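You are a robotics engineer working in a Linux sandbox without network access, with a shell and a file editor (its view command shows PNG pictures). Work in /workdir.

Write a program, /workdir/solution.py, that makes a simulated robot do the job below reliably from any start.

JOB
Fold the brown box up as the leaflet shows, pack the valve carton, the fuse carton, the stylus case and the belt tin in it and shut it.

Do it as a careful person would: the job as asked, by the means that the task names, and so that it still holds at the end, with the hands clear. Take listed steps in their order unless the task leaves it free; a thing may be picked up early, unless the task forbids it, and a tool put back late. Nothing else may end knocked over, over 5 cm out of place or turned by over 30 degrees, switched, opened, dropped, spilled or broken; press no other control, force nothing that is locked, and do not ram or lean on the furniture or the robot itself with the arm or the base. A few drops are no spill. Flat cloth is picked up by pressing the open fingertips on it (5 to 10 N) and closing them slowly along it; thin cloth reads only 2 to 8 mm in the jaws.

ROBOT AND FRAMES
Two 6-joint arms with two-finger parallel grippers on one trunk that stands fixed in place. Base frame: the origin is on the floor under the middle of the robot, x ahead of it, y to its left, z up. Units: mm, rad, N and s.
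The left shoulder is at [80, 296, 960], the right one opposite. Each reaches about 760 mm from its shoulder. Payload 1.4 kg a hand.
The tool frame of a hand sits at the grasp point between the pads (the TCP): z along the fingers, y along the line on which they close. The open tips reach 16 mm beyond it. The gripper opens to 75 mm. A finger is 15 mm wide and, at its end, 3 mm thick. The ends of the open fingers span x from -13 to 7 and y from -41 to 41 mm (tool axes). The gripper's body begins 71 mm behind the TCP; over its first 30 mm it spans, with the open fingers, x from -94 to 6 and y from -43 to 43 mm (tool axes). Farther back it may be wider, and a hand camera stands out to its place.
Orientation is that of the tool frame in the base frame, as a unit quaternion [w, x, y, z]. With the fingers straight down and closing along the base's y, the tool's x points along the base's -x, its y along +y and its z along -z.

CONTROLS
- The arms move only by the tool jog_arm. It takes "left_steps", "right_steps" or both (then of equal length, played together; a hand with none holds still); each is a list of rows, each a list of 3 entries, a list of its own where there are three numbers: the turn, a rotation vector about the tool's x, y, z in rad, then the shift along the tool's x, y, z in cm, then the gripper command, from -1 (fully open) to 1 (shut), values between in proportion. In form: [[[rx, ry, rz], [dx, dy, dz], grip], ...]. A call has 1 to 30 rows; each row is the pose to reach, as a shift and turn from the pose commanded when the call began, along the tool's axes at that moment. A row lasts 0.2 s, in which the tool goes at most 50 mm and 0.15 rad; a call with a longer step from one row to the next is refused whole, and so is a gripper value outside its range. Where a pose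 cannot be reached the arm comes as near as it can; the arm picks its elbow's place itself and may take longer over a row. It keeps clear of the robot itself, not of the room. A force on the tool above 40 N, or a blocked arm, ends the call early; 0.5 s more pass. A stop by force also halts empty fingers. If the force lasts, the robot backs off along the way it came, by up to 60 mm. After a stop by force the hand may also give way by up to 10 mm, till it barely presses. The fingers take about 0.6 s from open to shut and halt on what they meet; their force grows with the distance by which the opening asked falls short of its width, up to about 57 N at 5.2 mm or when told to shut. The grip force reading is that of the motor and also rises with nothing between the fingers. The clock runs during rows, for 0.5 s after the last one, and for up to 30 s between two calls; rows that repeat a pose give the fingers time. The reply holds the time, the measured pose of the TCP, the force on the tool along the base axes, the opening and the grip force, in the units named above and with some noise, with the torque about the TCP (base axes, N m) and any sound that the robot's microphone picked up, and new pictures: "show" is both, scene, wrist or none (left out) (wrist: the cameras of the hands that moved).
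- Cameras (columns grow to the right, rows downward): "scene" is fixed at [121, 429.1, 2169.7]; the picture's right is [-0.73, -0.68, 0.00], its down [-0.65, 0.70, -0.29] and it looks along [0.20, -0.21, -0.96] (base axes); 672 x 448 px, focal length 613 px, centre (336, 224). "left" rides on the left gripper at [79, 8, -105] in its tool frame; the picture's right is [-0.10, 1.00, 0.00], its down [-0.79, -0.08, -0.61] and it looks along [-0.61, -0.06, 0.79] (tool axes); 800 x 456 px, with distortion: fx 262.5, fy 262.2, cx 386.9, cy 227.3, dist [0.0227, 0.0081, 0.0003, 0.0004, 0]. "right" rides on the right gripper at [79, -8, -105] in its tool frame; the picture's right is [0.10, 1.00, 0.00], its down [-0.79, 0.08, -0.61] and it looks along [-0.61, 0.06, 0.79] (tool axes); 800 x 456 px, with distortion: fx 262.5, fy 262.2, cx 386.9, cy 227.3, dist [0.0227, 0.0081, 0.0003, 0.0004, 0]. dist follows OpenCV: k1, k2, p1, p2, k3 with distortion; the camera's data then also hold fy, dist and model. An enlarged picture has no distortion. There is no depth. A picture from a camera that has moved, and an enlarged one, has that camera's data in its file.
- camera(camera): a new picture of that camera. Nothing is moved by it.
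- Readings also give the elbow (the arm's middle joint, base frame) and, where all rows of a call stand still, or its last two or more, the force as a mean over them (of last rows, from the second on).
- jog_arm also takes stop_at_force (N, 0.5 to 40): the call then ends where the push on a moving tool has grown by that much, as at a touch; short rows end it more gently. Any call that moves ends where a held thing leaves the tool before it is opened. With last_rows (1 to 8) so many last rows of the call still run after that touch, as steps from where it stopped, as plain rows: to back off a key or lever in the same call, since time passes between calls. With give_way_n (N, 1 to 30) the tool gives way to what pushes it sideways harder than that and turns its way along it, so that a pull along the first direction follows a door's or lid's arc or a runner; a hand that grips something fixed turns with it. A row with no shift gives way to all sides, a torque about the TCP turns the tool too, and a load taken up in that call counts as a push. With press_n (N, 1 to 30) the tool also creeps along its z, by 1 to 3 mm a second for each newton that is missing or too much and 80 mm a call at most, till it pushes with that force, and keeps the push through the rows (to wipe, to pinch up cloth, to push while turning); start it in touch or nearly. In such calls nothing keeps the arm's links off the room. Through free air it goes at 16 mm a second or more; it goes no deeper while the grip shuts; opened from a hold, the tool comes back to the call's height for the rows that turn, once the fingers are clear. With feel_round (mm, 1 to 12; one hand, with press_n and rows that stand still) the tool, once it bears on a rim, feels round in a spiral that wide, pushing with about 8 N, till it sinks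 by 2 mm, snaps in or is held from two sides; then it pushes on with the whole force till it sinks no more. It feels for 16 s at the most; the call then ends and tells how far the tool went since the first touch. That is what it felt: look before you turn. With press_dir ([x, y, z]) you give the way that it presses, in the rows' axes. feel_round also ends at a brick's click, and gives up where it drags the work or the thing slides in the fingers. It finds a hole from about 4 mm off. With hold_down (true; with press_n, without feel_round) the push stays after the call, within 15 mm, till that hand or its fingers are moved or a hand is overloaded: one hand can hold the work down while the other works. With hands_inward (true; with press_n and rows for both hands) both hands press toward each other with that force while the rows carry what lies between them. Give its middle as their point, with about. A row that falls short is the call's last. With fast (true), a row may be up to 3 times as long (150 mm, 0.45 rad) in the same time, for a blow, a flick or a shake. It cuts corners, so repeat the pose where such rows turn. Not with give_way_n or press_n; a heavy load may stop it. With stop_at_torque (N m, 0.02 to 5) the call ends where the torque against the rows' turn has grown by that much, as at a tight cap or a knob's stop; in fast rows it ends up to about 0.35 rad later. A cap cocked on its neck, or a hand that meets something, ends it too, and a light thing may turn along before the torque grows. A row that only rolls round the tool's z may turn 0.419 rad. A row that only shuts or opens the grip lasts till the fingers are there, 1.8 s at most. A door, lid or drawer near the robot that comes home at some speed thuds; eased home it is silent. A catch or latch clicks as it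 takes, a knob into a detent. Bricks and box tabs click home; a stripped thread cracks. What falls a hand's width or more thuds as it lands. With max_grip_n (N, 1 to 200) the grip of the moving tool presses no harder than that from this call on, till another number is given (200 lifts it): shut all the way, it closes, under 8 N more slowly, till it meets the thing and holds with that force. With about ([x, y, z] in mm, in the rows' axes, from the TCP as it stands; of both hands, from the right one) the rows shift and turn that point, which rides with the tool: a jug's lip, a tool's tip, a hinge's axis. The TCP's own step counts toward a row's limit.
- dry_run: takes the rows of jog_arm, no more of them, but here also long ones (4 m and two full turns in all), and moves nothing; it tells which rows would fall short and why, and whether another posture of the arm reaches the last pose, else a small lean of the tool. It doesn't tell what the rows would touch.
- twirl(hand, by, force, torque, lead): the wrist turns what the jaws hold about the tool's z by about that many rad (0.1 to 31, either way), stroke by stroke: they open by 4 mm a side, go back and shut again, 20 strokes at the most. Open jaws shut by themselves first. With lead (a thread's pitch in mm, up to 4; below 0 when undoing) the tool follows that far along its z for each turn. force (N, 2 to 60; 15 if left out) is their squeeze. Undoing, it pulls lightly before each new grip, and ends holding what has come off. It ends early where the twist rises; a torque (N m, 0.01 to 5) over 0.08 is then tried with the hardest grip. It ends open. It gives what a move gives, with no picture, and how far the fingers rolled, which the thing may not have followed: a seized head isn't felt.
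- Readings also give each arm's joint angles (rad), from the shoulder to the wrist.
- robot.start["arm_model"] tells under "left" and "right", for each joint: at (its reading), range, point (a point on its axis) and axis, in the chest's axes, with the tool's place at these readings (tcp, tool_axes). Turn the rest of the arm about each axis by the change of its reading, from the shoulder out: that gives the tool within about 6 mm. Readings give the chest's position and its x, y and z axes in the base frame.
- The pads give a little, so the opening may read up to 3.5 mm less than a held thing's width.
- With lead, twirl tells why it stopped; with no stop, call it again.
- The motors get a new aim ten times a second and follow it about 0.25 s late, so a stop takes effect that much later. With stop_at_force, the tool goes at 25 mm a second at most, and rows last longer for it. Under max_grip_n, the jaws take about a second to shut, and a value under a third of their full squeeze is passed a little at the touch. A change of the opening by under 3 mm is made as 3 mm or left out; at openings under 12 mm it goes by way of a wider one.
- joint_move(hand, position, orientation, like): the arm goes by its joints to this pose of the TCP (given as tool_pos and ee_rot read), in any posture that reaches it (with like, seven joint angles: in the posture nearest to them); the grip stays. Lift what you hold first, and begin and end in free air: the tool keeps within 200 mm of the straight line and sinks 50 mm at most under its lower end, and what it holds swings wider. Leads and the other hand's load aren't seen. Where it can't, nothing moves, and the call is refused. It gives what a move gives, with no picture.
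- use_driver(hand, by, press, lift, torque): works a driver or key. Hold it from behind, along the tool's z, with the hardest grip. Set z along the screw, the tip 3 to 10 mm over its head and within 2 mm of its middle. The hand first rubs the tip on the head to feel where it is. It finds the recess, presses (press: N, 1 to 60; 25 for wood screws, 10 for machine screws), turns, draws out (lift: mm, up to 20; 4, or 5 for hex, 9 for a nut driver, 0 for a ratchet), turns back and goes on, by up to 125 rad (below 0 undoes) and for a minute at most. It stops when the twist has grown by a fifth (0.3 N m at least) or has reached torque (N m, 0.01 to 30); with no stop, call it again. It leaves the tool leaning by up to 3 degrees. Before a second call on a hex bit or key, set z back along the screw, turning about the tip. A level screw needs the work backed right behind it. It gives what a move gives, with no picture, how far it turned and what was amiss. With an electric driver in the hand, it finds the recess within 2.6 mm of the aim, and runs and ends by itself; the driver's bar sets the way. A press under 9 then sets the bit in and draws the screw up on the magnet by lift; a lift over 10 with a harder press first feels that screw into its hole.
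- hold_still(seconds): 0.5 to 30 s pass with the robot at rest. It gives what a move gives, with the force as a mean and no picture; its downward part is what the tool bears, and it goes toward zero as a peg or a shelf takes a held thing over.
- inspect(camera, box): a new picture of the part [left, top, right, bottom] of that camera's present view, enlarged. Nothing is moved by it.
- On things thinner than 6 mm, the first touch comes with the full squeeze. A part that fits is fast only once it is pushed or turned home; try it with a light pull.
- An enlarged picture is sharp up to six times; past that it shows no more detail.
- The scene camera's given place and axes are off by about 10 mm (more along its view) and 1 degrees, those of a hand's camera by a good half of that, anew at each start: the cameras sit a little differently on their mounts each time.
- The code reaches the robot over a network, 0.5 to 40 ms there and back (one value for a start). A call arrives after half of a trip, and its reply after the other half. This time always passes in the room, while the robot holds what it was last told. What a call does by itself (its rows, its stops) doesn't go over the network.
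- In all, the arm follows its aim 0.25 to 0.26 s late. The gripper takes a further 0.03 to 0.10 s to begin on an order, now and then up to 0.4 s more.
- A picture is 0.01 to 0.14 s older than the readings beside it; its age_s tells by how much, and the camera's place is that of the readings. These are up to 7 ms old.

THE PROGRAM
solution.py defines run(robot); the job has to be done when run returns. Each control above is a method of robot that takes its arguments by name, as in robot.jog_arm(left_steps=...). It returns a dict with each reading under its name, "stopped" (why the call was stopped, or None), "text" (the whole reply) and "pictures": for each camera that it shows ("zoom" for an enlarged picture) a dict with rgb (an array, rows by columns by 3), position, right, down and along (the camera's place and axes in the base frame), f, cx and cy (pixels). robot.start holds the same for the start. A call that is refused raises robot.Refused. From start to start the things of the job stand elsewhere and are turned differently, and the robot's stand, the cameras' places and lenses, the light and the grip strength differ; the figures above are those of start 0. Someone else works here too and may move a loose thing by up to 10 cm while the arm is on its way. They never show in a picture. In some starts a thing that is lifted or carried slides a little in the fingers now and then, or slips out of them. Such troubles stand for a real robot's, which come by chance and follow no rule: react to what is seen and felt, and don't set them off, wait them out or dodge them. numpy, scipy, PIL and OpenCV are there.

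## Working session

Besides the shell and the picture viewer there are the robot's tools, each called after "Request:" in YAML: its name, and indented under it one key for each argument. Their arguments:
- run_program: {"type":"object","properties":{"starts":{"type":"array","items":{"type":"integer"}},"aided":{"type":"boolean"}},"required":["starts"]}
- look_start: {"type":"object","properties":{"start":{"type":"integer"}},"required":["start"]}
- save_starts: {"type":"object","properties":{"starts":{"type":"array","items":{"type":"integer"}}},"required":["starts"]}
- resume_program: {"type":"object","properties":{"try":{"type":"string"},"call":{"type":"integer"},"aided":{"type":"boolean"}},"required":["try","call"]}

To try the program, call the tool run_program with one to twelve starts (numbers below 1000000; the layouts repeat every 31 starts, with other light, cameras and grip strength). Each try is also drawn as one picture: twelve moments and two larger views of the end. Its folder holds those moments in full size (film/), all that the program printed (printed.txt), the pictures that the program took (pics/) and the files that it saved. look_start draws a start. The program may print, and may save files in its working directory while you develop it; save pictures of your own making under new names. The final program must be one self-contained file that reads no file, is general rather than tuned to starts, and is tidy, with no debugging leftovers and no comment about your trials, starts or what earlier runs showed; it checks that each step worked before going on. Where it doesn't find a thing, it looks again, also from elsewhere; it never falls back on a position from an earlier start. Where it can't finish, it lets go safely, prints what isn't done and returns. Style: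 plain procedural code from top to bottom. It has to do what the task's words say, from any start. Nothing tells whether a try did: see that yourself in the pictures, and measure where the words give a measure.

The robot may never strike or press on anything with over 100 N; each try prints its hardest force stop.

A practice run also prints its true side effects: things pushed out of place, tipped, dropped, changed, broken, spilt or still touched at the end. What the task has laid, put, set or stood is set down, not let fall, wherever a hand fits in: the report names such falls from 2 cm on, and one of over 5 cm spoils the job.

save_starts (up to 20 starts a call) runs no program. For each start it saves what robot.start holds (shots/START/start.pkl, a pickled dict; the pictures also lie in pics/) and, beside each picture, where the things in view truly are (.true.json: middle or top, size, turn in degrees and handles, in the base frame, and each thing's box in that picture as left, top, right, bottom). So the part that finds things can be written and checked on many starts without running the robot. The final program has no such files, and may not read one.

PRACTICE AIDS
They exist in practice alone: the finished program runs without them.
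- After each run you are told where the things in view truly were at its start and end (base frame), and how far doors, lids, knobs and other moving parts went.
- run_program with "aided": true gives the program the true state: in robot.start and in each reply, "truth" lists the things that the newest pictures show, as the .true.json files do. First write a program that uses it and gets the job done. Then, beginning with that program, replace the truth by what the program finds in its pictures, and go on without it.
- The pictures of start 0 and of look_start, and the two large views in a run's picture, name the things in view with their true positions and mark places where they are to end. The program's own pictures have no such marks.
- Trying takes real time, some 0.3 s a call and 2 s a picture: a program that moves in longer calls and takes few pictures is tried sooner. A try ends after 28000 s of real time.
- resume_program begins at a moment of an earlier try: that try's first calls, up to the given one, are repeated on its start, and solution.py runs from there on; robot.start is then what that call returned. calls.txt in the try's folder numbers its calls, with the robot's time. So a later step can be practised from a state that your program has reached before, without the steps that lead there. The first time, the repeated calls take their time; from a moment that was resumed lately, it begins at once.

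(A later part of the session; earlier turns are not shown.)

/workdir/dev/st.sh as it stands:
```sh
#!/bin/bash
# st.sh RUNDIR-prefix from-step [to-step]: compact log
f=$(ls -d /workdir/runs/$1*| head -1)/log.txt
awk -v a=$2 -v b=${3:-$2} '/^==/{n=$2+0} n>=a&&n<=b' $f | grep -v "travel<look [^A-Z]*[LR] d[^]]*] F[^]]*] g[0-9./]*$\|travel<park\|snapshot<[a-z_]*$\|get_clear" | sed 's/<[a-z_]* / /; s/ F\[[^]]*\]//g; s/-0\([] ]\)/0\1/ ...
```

Request:
run_program:
  starts: [112849,805272,784495,663743,290475,838753,31458,178898]
  aided: true

```text
start 112849: the program ran to its end; ended at 1442 s after 551 calls; force stops 0; side effects: none; picture: runs/118_start112849/film.png
truly, at the start (base frame, mm): brown box middle [482.0, 141.0, 741.0], turned -2.0 degrees; valve carton middle [364.0, -198.0, 762.0], turned -78.0 degrees; brown box inside top [482.0, 143.0, 743.0], turned -2.0 degrees; fuse carton middle [436.0, -216.0, 762.0], turned -93.0 degrees; stylus case middle [502.0, -175.0, 760.0], turned -72.0 degrees; belt tin middle [580.0, -197.0, 759.0], turned -84.0 degrees; brown box left side middle [362.0, 145.0, 741.0], turned to 0.0 degrees (shut 90.0, open 0.0); brown box left front ear middle [359.0, 50.0, 741.0], turned to -0.0 degrees (shut 90.0, open 0.0); brown box left back ear middle [365.0, 238.0, 741.0], turned to 0.0 degrees (shut 90.0, open 0.0); brown box front wall middle [479.0, 48.0, 741.0], turned to -0.0 degrees (shut 90.0, open 0.0); brown box wall top middle [478.0, 21.0, 741.0], turned to -0.0 degrees (shut 90.0, open 0.0); order board middle [479.0, -197.0, 745.0], turned -84.0 degrees; brown box back wall middle [485.0, 235.0, 741.0], turned to -0.0 degrees (shut 90.0, open 0.0); brown box inner wall middle [478.0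, -6.0, 741.0], turned to -0.0 degrees (shut 90.0, open 0.0); brown box left lid wing middle [378.0, 329.0, 741.0], turned to 0.0 degrees (shut 90.0, open 0.0); brown box lid middle [488.0, 323.0, 741.0], turned to -0.0 degrees (shut 90.0, open 0.0)
truly, at the end (base frame, mm): brown box middle [393.0, 37.0, 741.0], turned -11.0 degrees; brown box inside top [393.0, 38.0, 743.0], turned -11.0 degrees; putty tin middle [570.0, -425.0, 757.0], turned -100.0 degrees; brown box left back ear middle [336.0, 114.0, 766.0], turned to 89.4 degrees (shut 90.0, open 0.0); order board middle [479.0, -197.0, 745.0], turned -84.0 degrees; brown box back wall middle [406.0, 106.0, 766.0], turned to 87.6 degrees (shut 90.0, open 0.0); brown box left lid wing middle [303.0, 58.0, 768.0], turned to 90.2 degrees (shut 90.0, open 0.0); brown box left side middle [298.0, 54.0, 766.0], turned to 89.7 degrees (shut 90.0, open 0.0); brown box lid middle [394.0, 44.0, 786.0], turned to 95.4 degrees (shut 90.0, open 0.0)
truly, parts that move: brown box left side turns from 90 (shut) to 0 (open) degrees: 0 at the start, 0 to 136 on the way, 89.7 at the end; brown box left front ear turns from 90 (shut) to 0 (open) degrees: -0 at the start, -1.8 to 139.4 on the way, 89.6 at the end; brown box left back ear turns from 90 (shut) to 0 (open) degrees: 0 at the start, -2 to 140.2 on the way, 89.4 at the end; brown box front wall turns from 90 (shut) to 0 (open) degrees: -0 at the start, -5.8 to 91.3 on the way, 89.4 at the end; brown box wall top turns from 90 (shut) to 0 (open) degrees: -0 at the start, -0.1 to 97.9 on the way, 89.6 at the end; brown box back wall turns from 90 (shut) to 0 (open) degrees: -0 at the start, -0.8 to 90.5 on the way, 87.6 at the end; brown box inner wall turns from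 90 (shut) to 0 (open) degrees: -0 at the start, -0 to 105.8 on the way, 89.6 at the end; brown box left lid wing turns from 90 (shut) to 0 (open) degrees: 0 at the start, 0 to 165.1 on the way, 90.2 at the end
While trying to fold the right side up: the box has been moved
While trying to roll the front wall over the ears: the box has been moved
While trying to pack the fuse carton: the right arm does not reach [413. 125. 832.]
0:37 1:36 2:46 3:56 4:35 5:69 6:5 7:40 8:53 9:23 10:29 11:15 12:55 13:15 14:13 15:16 16:7 real 1482s cpu 250s

start 805272: the program ran to its end; ended at 1327 s after 558 calls; force stops 0; side effects: none; picture: runs/118_start805272/film.png
truly, at the start (base frame, mm): brown box middle [441.0, 135.0, 741.0], turned 15.0 degrees; valve carton middle [369.0, -139.0, 762.0], turned -86.0 degrees; brown box inside top [440.0, 137.0, 743.0], turned 15.0 degrees; fuse carton middle [438.0, -166.0, 762.0], turned -101.0 degrees; stylus case middle [510.0, -134.0, 760.0], turned -80.0 degrees; belt tin middle [584.0, -167.0, 759.0], turned -92.0 degrees; brown box left side middle [324.0, 104.0, 741.0], turned to 0.0 degrees (shut 90.0, open 0.0); brown box left back ear middle [300.0, 193.0, 741.0], turned to 0.0 degrees (shut 90.0, open 0.0); brown box left front ear middle [349.0, 12.0, 741.0], turned to -0.0 degrees (shut 90.0, open 0.0); brown box left lid wing middle [286.0, 284.0, 741.0], turned to 0.0 degrees (shut 90.0, open 0.0); brown box back wall middle [416.0, 225.0, 741.0], turned to -0.0 degrees (shut 90.0, open 0.0); brown box front wall middle [465.0, 45.0, 741.0], turned to -0.0 degrees (shut 90.0, open 0.0); brown box wall top middle [472.0, 19.0, 741.0], turned to -0.0 degrees (shut 90.0, open 0.0); brown box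 lid middle [393.0, 310.0, 741.0], turned to -0.0 degrees (shut 90.0, open 0.0); brown box inner wall middle [479.0, -7.0, 741.0], turned to -0.0 degrees (shut 90.0, open 0.0); brown box lid flap middle [371.0, 391.0, 741.0], turned to 0.0 degrees (shut 90.0, open 0.0)
truly, at the end (base frame, mm): brown box middle [378.0, 31.0, 741.0], turned -4.0 degrees; brown box inside top [378.0, 32.0, 743.0], turned -4.0 degrees; brown box left back ear middle [314.0, 102.0, 766.0], turned to 89.4 degrees (shut 90.0, open 0.0); putty tin middle [570.0, -375.0, 757.0], turned -100.0 degrees; brown box back wall middle [384.0, 100.0, 766.0], turned to 87.6 degrees (shut 90.0, open 0.0); order board middle [484.0, -153.0, 745.0], turned -92.0 degrees; brown box left lid wing middle [288.0, 43.0, 768.0], turned to 95.4 degrees (shut 90.0, open 0.0); brown box left side middle [282.0, 38.0, 766.0], turned to 89.7 degrees (shut 90.0, open 0.0); brown box wall top middle [373.0, -35.0, 789.0], turned to 91.9 degrees (shut 90.0, open 0.0); brown box left front ear middle [306.0, -30.0, 766.0], turned to 89.6 degrees (shut 90.0, open 0.0); brown box lid middle [379.0, 38.0, 786.0], turned to 95.3 degrees (shut 90.0, open 0.0)
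truly, parts that move: brown box left side turns from 90 (shut) to 0 (open) degrees: 0 at the start, 0 to 136.8 on the way, 89.7 at the end; brown box left back ear turns from 90 (shut) to 0 (open) degrees: 0 at the start, -2.4 to 139.6 on the way, 89.4 at the end; brown box left front ear turns from 90 (shut) to 0 (open) degrees: -0 at the start, -2.4 to 139.6 on the way, 89.6 at the end; brown box left lid wing turns from 90 (shut) to 0 (open) degrees: 0 at the start, 0 to 171.3 on the way, 95.4 at the end; brown box back wall turns from 90 (shut) to 0 (open) degrees: -0 at the start, -0.6 to 90.5 on the way, 87.6 at the end; brown box front wall turns from 90 (shut) to 0 (open) degrees: -0 at the start, -5.2 to 91.3 on the way, 89.4 at the end; brown box wall top turns from 90 (shut) to 0 (open) degrees: -0 at the start, -5.5 to 98.7 on the way, 91.9 at the end; brown box lid turns from 90 (shut) to 0 (open) degrees: -0 at the start, -0.1 to 95.3 on the way, 95.3 at the end
While trying to fold the ears in: the box has been moved
While trying to roll the front wall over the ears: the box has been moved
While trying to shut the lid: the box has been moved
0:37 1:35 2:26 3:95 4:31 5:85 6:5 7:38 8:52 9:22 10:28 11:14 12:12 13:13 14:12 15:45 16:7 real 1199s cpu 129s

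start 784495: the program ran to its end; ended at 1443 s after 557 calls; force stops 0; side effects: none; picture: runs/118_start784495/film.png
truly, at the start (base frame, mm): brown box middle [482.0, 142.0, 741.0], turned -2.0 degrees; valve carton middle [364.0, -198.0, 762.0], turned -78.0 degrees; brown box inside top [482.0, 143.0, 743.0], turned -2.0 degrees; fuse carton middle [436.0, -216.0, 762.0], turned -93.0 degrees; stylus case middle [502.0, -175.0, 760.0], turned -72.0 degrees; belt tin middle [580.0, -197.0, 759.0], turned -84.0 degrees; brown box left front ear middle [359.0, 51.0, 741.0], turned to -0.0 degrees (shut 90.0, open 0.0); brown box left side middle [362.0, 145.0, 741.0], turned to 0.0 degrees (shut 90.0, open 0.0); brown box left back ear middle [365.0, 238.0, 741.0], turned to 0.0 degrees (shut 90.0, open 0.0); brown box front wall middle [479.0, 48.0, 741.0], turned to -0.0 degrees (shut 90.0, open 0.0); brown box wall top middle [478.0, 21.0, 741.0], turned to -0.0 degrees (shut 90.0, open 0.0); brown box inner wall middle [478.0, -6.0, 741.0], turned to -0.0 degrees (shut 90.0, open 0.0); brown box back wall middle [485.0, 235.0, 741.0], turned to -0.0 degrees (shut 90.0, open 0.0); brown box left lid wing middle [378.0, 329.0, 741.0], turned to 0.0 degrees (shut 90.0, open 0.0); putty tin middle [570.0, -425.0, 757.0], turned -100.0 degrees; brown box right front ear middle [600.0, 43.0, 741.0], turned to -0.0 degrees (shut 90.0, open 0.0)
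truly, at the end (base frame, mm): brown box middle [365.0, 117.0, 741.0], turned -17.0 degrees; brown box inside top [366.0, 118.0, 743.0], turned -17.0 degrees; brown box left lid wing middle [280.0, 149.0, 768.0], turned to 94.5 degrees (shut 90.0, open 0.0); brown box left side middle [273.0, 146.0, 766.0], turned to 89.7 degrees (shut 90.0, open 0.0); brown box back wall middle [386.0, 184.0, 766.0], turned to 87.6 degrees (shut 90.0, open 0.0); brown box lid middle [367.0, 123.0, 786.0], turned to 95.2 degrees (shut 90.0, open 0.0); putty tin middle [570.0, -425.0, 757.0], turned -100.0 degrees; order board middle [480.0, -197.0, 745.0], turned -84.0 degrees; brown box left front ear middle [281.0, 74.0, 766.0], turned to 89.6 degrees (shut 90.0, open 0.0); brown box wall top middle [345.0, 54.0, 789.0], turned to 90.8 degrees (shut 90.0, open 0.0); brown box lid flap middle [348.0, 61.0, 764.0], turned to 84.0 degrees (shut 90.0, open 0.0); brown box inner wall middle [346.0, 57.0, 766.0], turned to 88.7 degrees (shut 90.0, open 0.0); brown box front wall middle [344.0, 50.0, 766.0], turned to 89.4 degrees (shut 90.0, open 0.0)
truly, parts that move: brown box left front ear turns from 90 (shut) to 0 (open) degrees: -0 at the start, -2.7 to 139.4 on the way, 89.6 at the end; brown box left side turns from 90 (shut) to 0 (open) degrees: 0 at the start, 0 to 137.1 on the way, 89.7 at the end; brown box left back ear turns from 90 (shut) to 0 (open) degrees: 0 at the start, -2.7 to 140.2 on the way, 89.4 at the end; brown box front wall turns from 90 (shut) to 0 (open) degrees: -0 at the start, -6.1 to 91.3 on the way, 89.4 at the end; brown box wall top turns from 90 (shut) to 0 (open) degrees: -0 at the start, -0.1 to 97.5 on the way, 90.8 at the end; brown box inner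 wall turns from 90 (shut) to 0 (open) degrees: -0 at the start, -0 to 106.7 on the way, 88.7 at the end; brown box back wall turns from 90 (shut) to 0 (open) degrees: -0 at the start, -0.7 to 90.5 on the way, 87.6 at the end; brown box left lid wing turns from 90 (shut) to 0 (open) degrees: 0 at the start, 0 to 171.1 on the way, 94.5 at the end
While trying to fold the right side up: the box has been moved
While trying to raise the front wall: the box has been moved
While trying to shut the lid: the box has been moved
0:37 1:29 2:50 3:66 4:63 5:49 6:5 7:38 8:53 9:26 10:28 11:26 12:14 13:13 14:13 15:39 16:7 real 1443s cpu 241s

start 663743: the program ran to its end; ended at 1418 s after 582 calls; force stops 0; side effects: none; picture: runs/118_start663743/film.png
truly, at the start (base frame, mm): brown box middle [432.0, 160.0, 741.0], turned 8.0 degrees; valve carton middle [302.0, -117.0, 762.0], turned -84.0 degrees; brown box inside top [432.0, 162.0, 743.0], turned 8.0 degrees; fuse carton middle [371.0, -142.0, 762.0], turned -99.0 degrees; stylus case middle [442.0, -107.0, 760.0], turned -78.0 degrees; belt tin middle [516.0, -137.0, 759.0], turned -90.0 degrees; order board middle [416.0, -127.0, 745.0], turned -90.0 degrees; brown box left side middle [313.0, 143.0, 741.0], turned to 0.0 degrees (shut 90.0, open 0.0); brown box left back ear middle [300.0, 235.0, 741.0], turned to 0.0 degrees (shut 90.0, open 0.0); brown box left front ear middle [327.0, 49.0, 741.0], turned to -0.0 degrees (shut 90.0, open 0.0); brown box back wall middle [419.0, 252.0, 741.0], turned to -0.0 degrees (shut 90.0, open 0.0); brown box front wall middle [446.0, 68.0, 741.0], turned to -0.0 degrees (shut 90.0, open 0.0); brown box inner wall middle [453.0, 14.0, 741.0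], turned to -0.0 degrees (shut 90.0, open 0.0); brown box left lid wing middle [298.0, 327.0, 741.0], turned to 0.0 degrees (shut 90.0, open 0.0); brown box wall top middle [449.0, 40.0, 741.0], turned to -0.0 degrees (shut 90.0, open 0.0); putty tin middle [520.0, -375.0, 757.0], turned -100.0 degrees
truly, at the end (base frame, mm): brown box middle [340.0, 193.0, 741.0], turned -11.0 degrees; brown box inside top [340.0, 195.0, 743.0], turned -11.0 degrees; brown box back wall middle [353.0, 262.0, 766.0], turned to 87.6 degrees (shut 90.0, open 0.0); brown box left lid wing middle [251.0, 216.0, 768.0], turned to 91.6 degrees (shut 90.0, open 0.0); brown box left side middle [245.0, 212.0, 766.0], turned to 89.7 degrees (shut 90.0, open 0.0); brown box lid middle [341.0, 200.0, 786.0], turned to 95.4 degrees (shut 90.0, open 0.0); putty tin middle [520.0, -375.0, 757.0], turned -100.0 degrees; brown box left front ear middle [261.0, 141.0, 766.0], turned to 89.6 degrees (shut 90.0, open 0.0); brown box wall top middle [327.0, 128.0, 790.0], turned to 86.2 degrees (shut 90.0, open 0.0); brown box lid flap middle [329.0, 137.0, 763.0], turned to 84.3 degrees (shut 90.0, open 0.0); brown box inner wall middle [328.0, 132.0, 766.0], turned to 92.9 degrees (shut 90.0, open 0.0); brown box front wall middle [327.0, 125.0, 766.0], turned to 89.4 degrees (shut 90.0, open 0.0); brown box right side middle [434.0, 175.0, 766.0], turned to 89.7 degrees (shut 90.0, open 0.0); order board middle [416.0, -127.0, 745.0], turned -90.0 degrees; record brush middle [615.0, -375.0, 759.0], turned -8.0 degrees
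truly, parts that move: brown box left side turns from 90 (shut) to 0 (open) degrees: 0 at the start, 0 to 136 on the way, 89.7 at the end; brown box left back ear turns from 90 (shut) to 0 (open) degrees: 0 at the start, -1.8 to 139.5 on the way, 89.4 at the end; brown box left front ear turns from 90 (shut) to 0 (open) degrees: -0 at the start, -1.8 to 139.2 on the way, 89.6 at the end; brown box back wall turns from 90 (shut) to 0 (open) degrees: -0 at the start, -0.7 to 90.6 on the way, 87.6 at the end; brown box front wall turns from 90 (shut) to 0 (open) degrees: -0 at the start, -5.8 to 91.3 on the way, 89.4 at the end; brown box inner wall turns from 90 (shut) to 0 (open) degrees: -0 at the start, -0 to 107.4 on the way, 92.9 at the end; brown box left lid wing turns from 90 (shut) to 0 (open) degrees: 0 at the start, 0 to 168.3 on the way, 91.6 at the end; brown box wall top turns from 90 (shut) to 0 (open) degrees: -0 at the start, -0.1 to 96.9 on the way, 86.2 at the end
While trying to fold the right side up: the box has been moved
While trying to fold the ears in: the left hand did not get hold of the left back ear
While trying to fold the ears in: the left hand did not get hold of the left back ear
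While trying to fold the ears in: the left hand did not get hold of the left back ear
While trying to fold the right wing: the box has been moved
While trying to shut the lid: the box has been moved
0:37 1:28 2:52 3:117 4:35 5:50 6:5 7:39 8:64 9:22 10:28 11:14 12:12 13:13 14:13 15:45 16:7 real 1273s cpu 138s

start 290475: the program ran to its end; ended at 1469 s after 605 calls; force stops 1, the hardest at 40 N; side effects: none; picture: runs/118_start290475/film.png
truly, at the start (base frame, mm): brown box middle [442.0, 9.0, 741.0], turned -7.0 degrees; valve carton middle [548.0, -310.0, 762.0], turned 101.0 degrees; brown box inside top [442.0, 10.0, 743.0], turned -7.0 degrees; fuse carton middle [476.0, -291.0, 762.0], turned 86.0 degrees; stylus case middle [409.0, -332.0, 760.0], turned 107.0 degrees; belt tin middle [332.0, -309.0, 759.0], turned 95.0 degrees; brown box left front ear middle [311.0, -72.0, 741.0], turned to -0.0 degrees (shut 90.0, open 0.0); brown box left side middle [322.0, 23.0, 741.0], turned to 0.0 degrees (shut 90.0, open 0.0); order board middle [433.0, -310.0, 745.0], turned 95.0 degrees; brown box left back ear middle [333.0, 115.0, 741.0], turned to 0.0 degrees (shut 90.0, open 0.0); brown box front wall middle [431.0, -84.0, 741.0], turned to -0.0 degrees (shut 90.0, open 0.0); brown box wall top middle [428.0, -111.0, 741.0], turned to -0.0 degrees (shut 90.0, open 0.0); brown box inner wall middle [424.0, -138.0, 741.0], turned to -0.0 degrees (shut 90.0, open 0.0); putty tin middle [520.0, -475.0, 757.0], turned -100.0 degrees; brown box back wall middle [452.0, 101.0, 741.0], turned to -0.0 degrees (shut 90.0, open 0.0); brown box left lid wing middle [354.0, 204.0, 741.0], turned to 0.0 degrees (shut 90.0, open 0.0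)
truly, at the end (base frame, mm): brown box middle [342.0, 44.0, 741.0], turned -12.0 degrees; brown box inside top [342.0, 46.0, 743.0], turned -12.0 degrees; order board middle [433.0, -310.0, 745.0], turned 95.0 degrees; putty tin middle [520.0, -475.0, 757.0], turned -100.0 degrees; brown box left back ear middle [287.0, 123.0, 766.0], turned to 89.4 degrees (shut 90.0, open 0.0); brown box back wall middle [356.0, 113.0, 766.0], turned to 87.6 degrees (shut 90.0, open 0.0); brown box left lid wing middle [254.0, 68.0, 768.0], turned to 93.8 degrees (shut 90.0, open 0.0); brown box left side middle [247.0, 64.0, 766.0], turned to 89.7 degrees (shut 90.0, open 0.0); brown box lid middle [343.0, 51.0, 786.0], turned to 95.4 degrees (shut 90.0, open 0.0); record brush middle [615.0, -475.0, 759.0], turned -8.0 degrees; brown box wall top middle [328.0, -20.0, 789.0], turned to 92.8 degrees (shut 90.0, open 0.0)
truly, parts that move: brown box left front ear turns from 90 (shut) to 0 (open) degrees: -0 at the start, -2.1 to 139.4 on the way, 89.6 at the end; brown box left side turns from 90 (shut) to 0 (open) degrees: 0 at the start, 0 to 136.3 on the way, 89.7 at the end; brown box left back ear turns from 90 (shut) to 0 (open) degrees: 0 at the start, -2.1 to 139.7 on the way, 89.4 at the end; brown box front wall turns from 90 (shut) to 0 (open) degrees: -0 at the start, -5.3 to 91.4 on the way, 89.4 at the end; brown box wall top turns from 90 (shut) to 0 (open) degrees: -0 at the start, -0.2 to 97.5 on the way, 92.8 at the end; brown box inner wall turns from 90 (shut) to 0 (open) degrees: -0 at the start, -0 to 106 on the way, 86.6 at the end; brown box back wall turns from 90 (shut) to 0 (open) degrees: -0 at the start, -0.9 to 90.5 on the way, 87.6 at the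 end; brown box left lid wing turns from 90 (shut) to 0 (open) degrees: 0 at the start, 0 to 169.8 on the way, 93.8 at the end
While trying to fold the left side up: the box has been moved
While trying to raise the front wall: a move ended early: stopped in row 12 (right hand): the force on the tool passed its limit at 40 N (the readings are from after the stop); the commanded pose is now the measured one
While trying to roll the front wall over the ears: the box has been moved
While trying to shut the lid: the box has been moved
0:37 1:72 2:38 3:66 4:52 5:80 6:5 7:39 8:52 9:22 10:28 11:15 12:14 13:13 14:19 15:45 16:7 real 1354s cpu 163s

start 838753: the program ran to its end; ended at 1354 s after 568 calls; force stops 0; side effects: none; picture: runs/118_start838753/film.png
truly, at the start (base frame, mm): brown box middle [508.0, 149.0, 741.0], turned 14.0 degrees; valve carton middle [352.0, -202.0, 762.0], turned -82.0 degrees; brown box inside top [508.0, 151.0, 743.0], turned 14.0 degrees; fuse carton middle [422.0, -225.0, 762.0], turned -97.0 degrees; stylus case middle [491.0, -188.0, 760.0], turned -76.0 degrees; belt tin middle [567.0, -215.0, 759.0], turned -88.0 degrees; brown box left side middle [391.0, 120.0, 741.0], turned to 0.0 degrees (shut 90.0, open 0.0); brown box left front ear middle [414.0, 28.0, 741.0], turned to -0.0 degrees (shut 90.0, open 0.0); brown box left back ear middle [369.0, 210.0, 741.0], turned to 0.0 degrees (shut 90.0, open 0.0); brown box front wall middle [531.0, 58.0, 741.0], turned to -0.0 degrees (shut 90.0, open 0.0); brown box left lid wing middle [357.0, 301.0, 741.0], turned to 0.0 degrees (shut 90.0, open 0.0); brown box back wall middle [486.0, 240.0, 741.0], turned to -0.0 degrees (shut 90.0, open 0.0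); brown box wall top middle [537.0, 32.0, 741.0], turned to -0.0 degrees (shut 90.0, open 0.0); brown box inner wall middle [544.0, 6.0, 741.0], turned to -0.0 degrees (shut 90.0, open 0.0); brown box lid middle [465.0, 325.0, 741.0], turned to -0.0 degrees (shut 90.0, open 0.0); brown box right side middle [625.0, 178.0, 741.0], turned to 0.0 degrees (shut 90.0, open 0.0)
truly, at the end (base frame, mm): brown box middle [445.0, 63.0, 741.0], turned -15.0 degrees; brown box left back ear middle [395.0, 144.0, 766.0], turned to 89.4 degrees (shut 90.0, open 0.0); order board middle [467.0, -209.0, 745.0], turned -88.0 degrees; putty tin middle [570.0, -425.0, 757.0], turned -100.0 degrees; brown box left lid wing middle [359.0, 91.0, 768.0], turned to 94.5 degrees (shut 90.0, open 0.0); brown box left side middle [352.0, 88.0, 766.0], turned to 89.7 degrees (shut 90.0, open 0.0); brown box back wall middle [463.0, 130.0, 766.0], turned to 87.6 degrees (shut 90.0, open 0.0); brown box lid middle [447.0, 69.0, 786.0], turned to 95.3 degrees (shut 90.0, open 0.0)
truly, parts that move: brown box left side turns from 90 (shut) to 0 (open) degrees: 0 at the start, 0 to 136.8 on the way, 89.7 at the end; brown box left front ear turns from 90 (shut) to 0 (open) degrees: -0 at the start, -2.5 to 139.3 on the way, 89.6 at the end; brown box left back ear turns from 90 (shut) to 0 (open) degrees: 0 at the start, -2.5 to 139.7 on the way, 89.4 at the end; brown box front wall turns from 90 (shut) to 0 (open) degrees: -0 at the start, -4.2 to 91.3 on the way, 89.4 at the end; brown box left lid wing turns from 90 (shut) to 0 (open) degrees: 0 at the start, 0 to 171.1 on the way, 94.5 at the end; brown box back wall turns from 90 (shut) to 0 (open) degrees: -0 at the start, -0.6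 to 90.5 on the way, 87.6 at the end; brown box wall top turns from 90 (shut) to 0 (open) degrees: -0 at the start, -0 to 97.6 on the way, 92.7 at the end; brown box inner wall turns from 90 (shut) to 0 (open) degrees: -0 at the start, -0 to 104.6 on the way, 86.9 at the end
While trying to fold the left side up: the box has been moved
While trying to raise the back wall: the box has been moved
While trying to shut the lid: the box has been moved
0:37 1:61 2:39 3:66 4:32 5:50 6:5 7:38 8:54 9:22 10:56 11:26 12:12 13:13 14:13 15:36 16:7 real 1215s cpu 143s

start 31458: the program ran to its end; ended at 1513 s after 650 calls; force stops 0; side effects: none; picture: runs/118_start31458/film.png
truly, at the start (base frame, mm): brown box middle [513.0, 82.0, 741.0], turned 11.0 degrees; valve carton middle [443.0, -376.0, 762.0], turned 5.0 degrees; brown box inside top [513.0, 83.0, 743.0], turned 11.0 degrees; fuse carton middle [470.0, -306.0, 762.0], turned -11.0 degrees; stylus case middle [437.0, -235.0, 760.0], turned 11.0 degrees; belt tin middle [469.0, -161.0, 759.0], turned -2.0 degrees; brown box left side middle [394.0, 59.0, 741.0], turned to 0.0 degrees (shut 90.0, open 0.0); brown box left front ear middle [413.0, -35.0, 741.0], turned to -0.0 degrees (shut 90.0, open 0.0); brown box left back ear middle [377.0, 150.0, 741.0], turned to 0.0 degrees (shut 90.0, open 0.0); brown box left lid wing middle [370.0, 242.0, 741.0], turned to 0.0 degrees (shut 90.0, open 0.0); order board middle [456.0, -261.0, 745.0], turned -2.0 degrees; brown box front wall middle [531.0, -10.0, 741.0], turned to -0.0 degrees (shut 90.0, open 0.0); brown box back wall middle [495.0, 173.0, 741.0], turned to -0.0 degrees (shut 90.0, open 0.0); brown box wall top middle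 [536.0, -37.0, 741.0], turned to -0.0 degrees (shut 90.0, open 0.0); brown box inner wall middle [541.0, -63.0, 741.0], turned to -0.0 degrees (shut 90.0, open 0.0); brown box lid middle [478.0, 260.0, 741.0], turned to -0.0 degrees (shut 90.0, open 0.0)
truly, at the end (base frame, mm): brown box middle [422.0, 74.0, 741.0], turned -5.0 degrees; brown box inside top [422.0, 75.0, 743.0], turned -5.0 degrees; order board middle [456.0, -261.0, 745.0], turned -2.0 degrees; brown box left back ear middle [358.0, 146.0, 766.0], turned to 89.4 degrees (shut 90.0, open 0.0); brown box back wall middle [428.0, 144.0, 766.0], turned to 87.5 degrees (shut 90.0, open 0.0); brown box left lid wing middle [332.0, 87.0, 768.0], turned to 92.8 degrees (shut 90.0, open 0.0); brown box left side middle [326.0, 82.0, 766.0], turned to 89.7 degrees (shut 90.0, open 0.0); brown box lid middle [422.0, 81.0, 786.0], turned to 95.1 degrees (shut 90.0, open 0.0); putty tin middle [620.0, -475.0, 757.0], turned -100.0 degrees
truly, parts that move: brown box left side turns from 90 (shut) to 0 (open) degrees: 0 at the start, 0 to 136 on the way, 89.7 at the end; brown box left front ear turns from 90 (shut) to 0 (open) degrees: -0 at the start, -1.8 to 139.1 on the way, 89.6 at the end; brown box left back ear turns from 90 (shut) to 0 (open) degrees: 0 at the start, -2 to 139.4 on the way, 89.4 at the end; brown box left lid wing turns from 90 (shut) to 0 (open) degrees: 0 at the start, 0 to 167.9 on the way, 92.8 at the end; brown box front wall turns from 90 (shut) to 0 (open) degrees: -0 at the start, -4.4 to 91.4 on the way, 89.4 at the end; brown box back wall turns from 90 (shut) to 0 (open) degrees: -0 at the start, -1.1 to 90.5 on the way, 87.5 at the end; brown box wall top turns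 from 90 (shut) to 0 (open) degrees: -0 at the start, -0.1 to 97.3 on the way, 88.5 at the end; brown box inner wall turns from 90 (shut) to 0 (open) degrees: -0 at the start, -0.1 to 103.1 on the way, 91.3 at the end
While trying to fold the left side up: the box has been moved
While trying to fold the left wing: the box has been moved
While trying to shut the lid: the box has been moved
0:37 1:80 2:58 3:65 4:35 5:52 6:5 7:98 8:49 9:35 10:28 11:26 12:13 13:12 14:13 15:36 16:7 real 1354s cpu 133s

start 178898: the program ran to its end; ended at 1408 s after 567 calls; force stops 1, the hardest at 40 N; side effects: none; picture: runs/118_start178898/film.png
truly, at the start (base frame, mm): brown box middle [432.0, 262.0, 741.0], turned -38.0 degrees; valve carton middle [362.0, -67.0, 762.0], turned -92.0 degrees; brown box inside top [433.0, 263.0, 743.0], turned -38.0 degrees; fuse carton middle [428.0, -102.0, 762.0], turned -107.0 degrees; stylus case middle [502.0, -76.0, 760.0], turned -86.0 degrees; belt tin middle [573.0, -116.0, 759.0], turned -98.0 degrees; brown box front wall middle [375.0, 188.0, 741.0], turned to -0.0 degrees (shut 90.0, open 0.0); brown box left side middle [337.0, 336.0, 741.0], turned to 0.0 degrees (shut 90.0, open 0.0); brown box wall top middle [358.0, 167.0, 741.0], turned to -0.0 degrees (shut 90.0, open 0.0); brown box left front ear middle [279.0, 261.0, 741.0], turned to -0.0 degrees (shut 90.0, open 0.0); brown box inner wall middle [341.0, 145.0, 741.0], turned to 0.0 degrees (shut 90.0, open 0.0); brown box back wall middle [489.0, 335.0, 741.0], turned to -0.0 degrees (shut 90.0, open 0.0); brown box left back ear middle [394.0, 409.0, 741.0], turned to 0.0 degrees (shut 90.0, open 0.0); brown box right side middle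 [527.0, 188.0, 741.0], turned to 0.0 degrees (shut 90.0, open 0.0); brown box right front ear middle [469.0, 113.0, 741.0], turned to -0.0 degrees (shut 90.0, open 0.0); brown box right back ear middle [584.0, 261.0, 741.0], turned to 0.0 degrees (shut 90.0, open 0.0)
truly, at the end (base frame, mm): brown box middle [377.0, 106.0, 741.0], turned -4.0 degrees; brown box inside top [377.0, 108.0, 743.0], turned -4.0 degrees; brown box left back ear middle [312.0, 177.0, 766.0], turned to 89.4 degrees (shut 90.0, open 0.0); brown box back wall middle [382.0, 176.0, 766.0], turned to 87.6 degrees (shut 90.0, open 0.0); brown box left lid wing middle [286.0, 118.0, 768.0], turned to 92.7 degrees (shut 90.0, open 0.0); brown box left side middle [281.0, 113.0, 766.0], turned to 89.8 degrees (shut 90.0, open 0.0); brown box lid middle [377.0, 113.0, 786.0], turned to 95.4 degrees (shut 90.0, open 0.0); putty tin middle [570.0, -325.0, 757.0], turned -100.0 degrees; brown box left front ear middle [305.0, 45.0, 766.0], turned to 89.6 degrees (shut 90.0, open 0.0); brown box wall top middle [372.0, 40.0, 790.0], turned to 88.2 degrees (shut 90.0, open 0.0); brown box right side middle [473.0, 99.0, 766.0], turned to 89.8 degrees (shut 90.0, open 0.0); brown box lid flap middle [373.0, 48.0, 763.0], turned to 84.3 degrees (shut 90.0, open 0.0); brown box inner wall middle [372.0, 44.0, 766.0], turned to 90.9 degrees (shut 90.0, open 0.0)
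truly, parts that move: brown box front wall turns from 90 (shut) to 0 (open) degrees: -0 at the start, -3.1 to 91.2 on the way, 89.4 at the end; brown box left side turns from 90 (shut) to 0 (open) degrees: 0 at the start, 0 to 136.8 on the way, 89.8 at the end; brown box wall top turns from 90 (shut) to 0 (open) degrees: -0 at the start, -0.2 to 98.4 on the way, 88.2 at the end; brown box left front ear turns from 90 (shut) to 0 (open) degrees: -0 at the start, -2.5 to 139.5 on the way, 89.6 at the end; brown box inner wall turns from 90 (shut) to 0 (open) degrees: 0 at the start, 0 to 105.4 on the way, 90.9 at the end; brown box back wall turns from 90 (shut) to 0 (open) degrees: -0 at the start, -0.7 to 90.5 on the way, 87.6 at the end; brown box left back ear turns from 90 (shut) to 0 (open) degrees: 0 at the start, -2.5 to 138.9 on the way, 89.4 at the end; brown box right side turns from 90 (shut) to 0 (open) degrees: 0 at the start, 0 to 137 on the way, 89.8 at the end
While trying to fold the left side up: the box has been moved
While trying to raise the front wall: the box has been moved
While tipping the tray: a move ended early: stopped in row 23 (left hand): the force on the tool passed its limit at 40 N (the readings are from after the stop); the commanded pose is now the measured one
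While trying to pack the fuse carton: the right arm does not reach [487.  94. 832.]
0:37 1:47 2:30 3:66 4:59 5:50 6:5 7:40 8:53 9:22 10:31 11:25 12:53 13:12 14:13 15:16 16:7 real 1344s cpu 177s
```

```bash
cd /workdir && cp -r src bak/src_2145; for r in runs/118_*; do echo $(basename $r) $(awk '/^== 3 /,/^== 4 /' $r/log.txt | grep "PLAN" | cut -c8-22 | sed -n '$p') '|' $(awk '/^== 3 /,/^== 4 /' $r/log.txt | grep "^#[0-9]* fold_ear<" | grep "\(LF\|RF\|RB\|LB\)1[0-9][0-9]" | awk 'NR%3==1' | sed 's/.* L d\(\[[^]]*\]\).*\(\(LF\|RF\|RB\|LB\)1[0-9][0-9]\).*/\2\1/; s/-0/0/g' | head -4); done; dev/st.sh 118_start663743 3 3 | grep -v "leave_hold" | grep -B8 -A6 -m1 '!!' | cut -c1-150;  dev/st.sh 118_start663743 3 3 | grep -v "leave_hold\|travel" | tail -32 | head -24 | cut -c1-150
```

```text
118_start112849 [396 314 4] ma | LF139[-1 3 -2] RF137[0 -3 -1] RB139[-3 -3 -2] LB140[4 -3 2]
118_start178898 [397 315 -3] m | LF140[0 3 -1] RF140[1 -1 2] RB140[-2 -2 -2] LB139[1 -2 -1]
118_start290475 [394 292 -3] m | LF139[-1 -2 -1] RF138[0 -3 1] RB139[0 -3 -2] LB140[0 -3 0]
118_start31458 [403 283 -3] m | LF139[1 0 -2] RF138[0 -2 -2] RB140[-3 -4 -3] LB139[1 -1 1]
118_start663743 [415 267 -10] | LF139[0 0 -1] RF134[1 -8 -3] RB140[-4 -5 -1] LB139[2 -5 1]
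118_start784495 [418 305 -10] | LF139[-1 3 -2] RF140[-2 2 2] RB140[-3 -2 -2] LB140[3 -4 2]
118_start805272 [416 280 -3] m | LF140[-1 2 -2] RF140[1 0 2] RB140[-2 -3 -3] LB139[1 -2 1]
118_start838753 [394 291 -3] m | LF139[1 4 -1] RF139[0 0 -2] RB139[-1 -2 -2] LB139[-1 2 0]
#185 travel R d[-3 0 -2] g0.0/38
   fit match 0.64 support 86 doubt 0.6 {}
   APPROACH fold_ears right match 0.64 support 86 doubt 0.6 shift [-2 3 -1] 0.6
#187 fold_ears R d[-1 0 -3] g0.0/37
#188 travel L d[-2 -1 -2] g46 
   fit match 0.75 support 73 doubt 0.5 {}
#190 fold_ear L d[-2 0 0] g46 
#191 set_jaws L d[-2 -1 -1] g0.0/37
   !! While trying to fold the ears in: the left hand did not get hold of the left back ear
#196 travel L d[0 0 1] g74 
   fit match 0.89 support 153 doubt 0.4 {'LF': (78, 0.9), 'RF': (76, 1.4), 'RB': (78, 0.9), 'LB': (-2, 1.5)}
   LOOK [394 255 -3] err [2 -2 0] LB-2/78
   PLAN [394 255 -3] margin 26 worth 0 
#198 travel L d[-1 2 0] g74 
#199 travel R d[-3 -1 -2] g0.0/35
#191 set_jaws L d[-2 -1 -1] g0.0/37
   !! While trying to fold the ears in: the left hand did not get hold of the left back ear
   fit match 0.89 support 153 doubt 0.4 {'LF': (78, 0.9), 'RF': (76, 1.4), 'RB': (78, 0.9), 'LB': (-2, 1.5)}
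   LOOK [394 255 -3] err [2 -2 0] LB-2/78
   PLAN [394 255 -3] margin 26 worth 0 
   fit match 0.65 support 91 doubt 0.5 {}
   APPROACH fold_ears right match 0.65 support 91 doubt 0.5 shift [-2 2 -1] 0.3
#201 fold_ears R d[0 -1 -3] g0.0/35 IW0
   fit match 0.78 support 75 doubt 0.5 {}
#204 fold_ear L d[-3 -1 -1] g45 
#205 set_jaws L d[-3 -1 -1] g0.0/38
   !! While trying to fold the ears in: the left hand did not get hold of the left back ear
   fit match 0.85 support 144 doubt 0.4 {'LF': (78, 0.9), 'RF': (76, 1.2), 'RB': (78, 1.1), 'LB': (-2, 1.2)}
   LOOK [393 253 -3] err [1 -2 0] LB-2/78
   fit match 0.80 support 74 doubt 0.8 {}
   APPROACH take_hold left match 0.80 support 74 doubt 0.8 shift [0 -1 1] 0.3
#214 take_hold L d[-2 2 -1] g32 
#215 set_jaws L d[0 2 -1] g2.0/50
#216 slide_to L d[-1 1 0] g2.0/50 brown[414 268 742 -10 0]
#217 set_jaws L d[0 1 0] g30 
   fit match 0.86 support 142 doubt 0.4 {}
   LOOK [415 267 -10] err [1 -3 0] LB-2/78
   PLAN [415 267 -10] margin 6 worth 0 
   fit match 0.69 support 97 doubt 0.5 {}
```

```bash
cd /workdir && ls src dev bak && wc -l src/*.py && cat mk2.sh && diff -r src bak/src_2145 && echo same
```

```text
bak:
src_1319
src_1350
src_1530
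src_1730
src_1815
src_2045
src_2145

dev:
base.py
bench.py
cal.pkl
cal1.py
cal2.py
cal_s2.py
crop.py
e1.py
e10.py
e11.py
e12.py
e13.py
e14.py
e15.py
e16.py
e17.py
e18.py
e19.py
e2.py
e20.py
e21.py
e22.py
e23.py
e24.py
e3.py
e4.py
e5.py
e6.py
e7.py
e8.py
e9.py
ends.py
exp.py
flap.py
flatfit.py
fw.py
fw2.py
grip_shape.py
hooks.py
jumps.py
kin.py
kin0.py
layouts.pkl
layouts.py
ld.py
lg.sh
lib.py
lid.py
lid2.py
lid3.py
lid4.py
lid4_ok.py
mkres.py
mock.py
mont.py
ops.py
ops2.py
pin.py
reach.py
rect.py
res.py
resume.py
show.py
simbot.py
sm.sh
st.sh
stiff.py
sub.py
survey.py
t_angle.py
t_cal.py
t_cmp.py
t_crop.py
t_first.py
t_flaps.py
t_hover.py
t_map.py
t_over.py
t_plan.py
t_plan_more.py
t_recal.py
t_spots.py
t_things.py
t_tin.py
t_track.py
t_views.py
x.py
x_appr.py
x_drop.py
x_pry.py
x_shove.py
x_views.py
y.py

src:
a_kin.py
b_move.py
c_box.py
d_survey.py
e_plan.py
f_fold.py
g_things.py
h_pack.py
i_shut.py
z_run.py
   220 src/a_kin.py
   226 src/b_move.py
   281 src/c_box.py
   236 src/d_survey.py
   280 src/e_plan.py
   466 src/f_fold.py
   133 src/g_things.py
   174 src/h_pack.py
    96 src/i_shut.py
   100 src/z_run.py
  2212 total
#!/bin/bash
cd /workdir; cat src/*.py "$@" > solution.py; python3 -m py_compile solution.py; python3 -m pyflakes solution.py 2>/dev/null | head
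same
```

```bash
cd /workdir && cat src/z_run.py && grep -n "def " src/f_fold.py
```

```text
# ---------------------------------------------------------------- the job

def begin(robot):
    S.robot, S.reading, S.heard, S.adrift, S.carrying = robot, robot.start, '', set(), None
    S.errors = {hand: np.zeros(15) for hand in HANDS}
    S.first_joints = {hand: read_joints(hand) for hand in HANDS}
    S.command, S.joints, S.aim, S.lag = {}, {}, {}, {}
    for hand in HANDS:
        take_over(hand, OPEN)
    S.angles, S.farthest, S.places, S.packed, S.failed_grips = dict(FLAT), 520, {}, {}, []
    S.turned = []


def put_back():
    """Sets what the right hand holds down where it came from, or else right below where it is."""
    below = raised(S.aim['right'].pose, S.carrying[2, 3] - BOARD - S.aim['right'].pose[2, 3])
    try:
        carry_to(S.carrying, OVER_WALLS + 10)
        set_down(S.carrying)
    except Setback:
        set_down(below)


def get_clear():
    """Lets go of whatever the hands hold or press on, and takes them out of the way."""
    try:
        if S.carrying is not None and opening('right') > 15 and S.aim['right'].pose[2, 3] > S.carrying[2, 3] + 6:
            put_back()
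    except Setback as setback:
        print(f'While putting a thing back: {setback}')
    S.carrying = None
    for hand in ('right', 'left'):
        T, gap = S.aim[hand].pose, min(OPEN, opening(hand) + 22)
        for step in (-T[:3, 2], [0.2, 0, 1], [0.8, 0, 0.5]):
            try:
                path = [way(eased(hand, shift(np.multiply(step, length)) @ T)) for length in (12, 25, 38, 50)]
                move(hand, [way(T, gap, rows=4)] + path, frame=WORLD)
                park(hand)
                break
            except Setback as setback:
                print(f'While getting clear: {setback}')


def look_after_setback(step, *arguments):
    """Looks at the box with an open mind about the panels that the step was moving; things are to be sought anew."""
    S.places.clear()
    if step is roll_front_wall:
        look_at_front_wall()
    elif step in (shut_lid, press_home):
        look_at_lid()
    elif step in (fold_flap, flatten_wing):
        look_at_flap(*arguments, 0, 110)
    elif step is not survey:
        moving = {fold_ears: S.turned, raise_front_wall: ['front wall'], raise_back_wall: ['back wall', 'lid']}.get(step, [])
        look(doubtful={name: (0, 100) for name in moving})


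def attempt(what, step, *arguments):
    """Tries a step until it reports that it is done; after a setback the hands get clear and the box is looked at anew."""
    shaken, S.unlucky = False, []
    for _ in range(20):
        try:
            if shaken:
                look_after_setback(step, *arguments)
            shaken = False
            if step(*arguments):
                return True
        except Setback as setback:
            print(f'While trying to {what}: {setback}')
            get_clear()
            S.unlucky.append(planar(S.box))
            shaken = True
    return False


def run(robot):
    begin(robot)
    steps = [('find the box and measure the arms', survey),
             ('fold the left side up', fold_flap, 'left side'),
             ('fold the right side up', fold_flap, 'right side'),
             ('fold the ears in', fold_ears),
             ('raise the front wall', raise_front_wall),
             ('roll the front wall over the ears', roll_front_wall),
             ('lock the tabs', lock_tabs),
             ('fold the left wing', flatten_wing, 'left lid wing'),
             ('fold the right wing', flatten_wing, 'right lid wing'),
             ("fold the lid's flap", fold_flap, 'lid flap'),
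             ('raise the back wall', raise_back_wall),
             *[(f'pack the {name}', pack, name) for name in THINGS],
             ('shut the lid', shut_lid),
             ('press the lid and the tabs home', press_home)]
    for index, (what, step, *arguments) in enumerate(steps):
        if not attempt(what, step, *arguments):
            get_clear()
            print('Not done: ' + '; '.join(what for what, *_ in steps[index:]) + '.')
            return
    for hand in HANDS:
        park(hand)


10:def flap(name, side):
18:def on_base(f, depth):
23:def near_flap(f):
27:def look_at_flap(name, low, high):
35:def pinned(f, depth, lean, gap, press=0, push=0, height=2.8, asked=None, share=1.0, **pace):
42:def pinned_to(f, depth, out, height, press, **options):
47:def land(f, depth, lean, press, share):
53:def gap_at_edge(f, depth, angle, lean):
60:def pry(f, depth, angle, tilt, press):
65:    def pinching(lean, press, **options):
80:def by_faces(f, angle, radius):
86:def scoop(f, angle, lean):
91:    def at(now, gap, off=ZERO):
95:    def needed(now):
104:def raise_flap(name):
125:def fold_flap(name):
155:def flattening(f, angle, depth=46, press=19):
169:def flatten_wing(name):
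200:def ear_grip(name, angle, side=84):
209:def at_ear(name, back):
214:def fold_ear(name):
228:def fold_ears():
249:def along_strip(angle):
253:def off_strip(angle):
257:def straddle(middle, lean, slant):
262:def fingertip(tip, finger, lean, gap, slant, force=ZERO, **pace):
268:def holding_side(angle=89, press=0, rows=1):
273:def under_front_wall(angle, slant, force=0):
278:def raise_front_wall():
283:    def entry(slant):
306:def on_inner_wall(front, top, inner, reach):
313:def taking_down(slant):
318:def rolling_flat(slant):
323:    def step(tip, lean, gap, push):
337:def rolling_curled(slant):
339:    def step(front, back, height):
351:def squeezing(gap, height, lean, slant):
356:def look_at_front_wall():
362:def front_wall_is_rolled():
366:def roll_front_wall():
374:    def waypoints(slant):
399:def on_wall_top(x, press=0, lean=-56, over=2, **pace):
404:def press_wall_top(places):
416:def lock_tabs():
432:def tipped(angle, slant, press=0, **pace):
438:def work_front_wall(tip=0):
457:def raise_back_wall():
```

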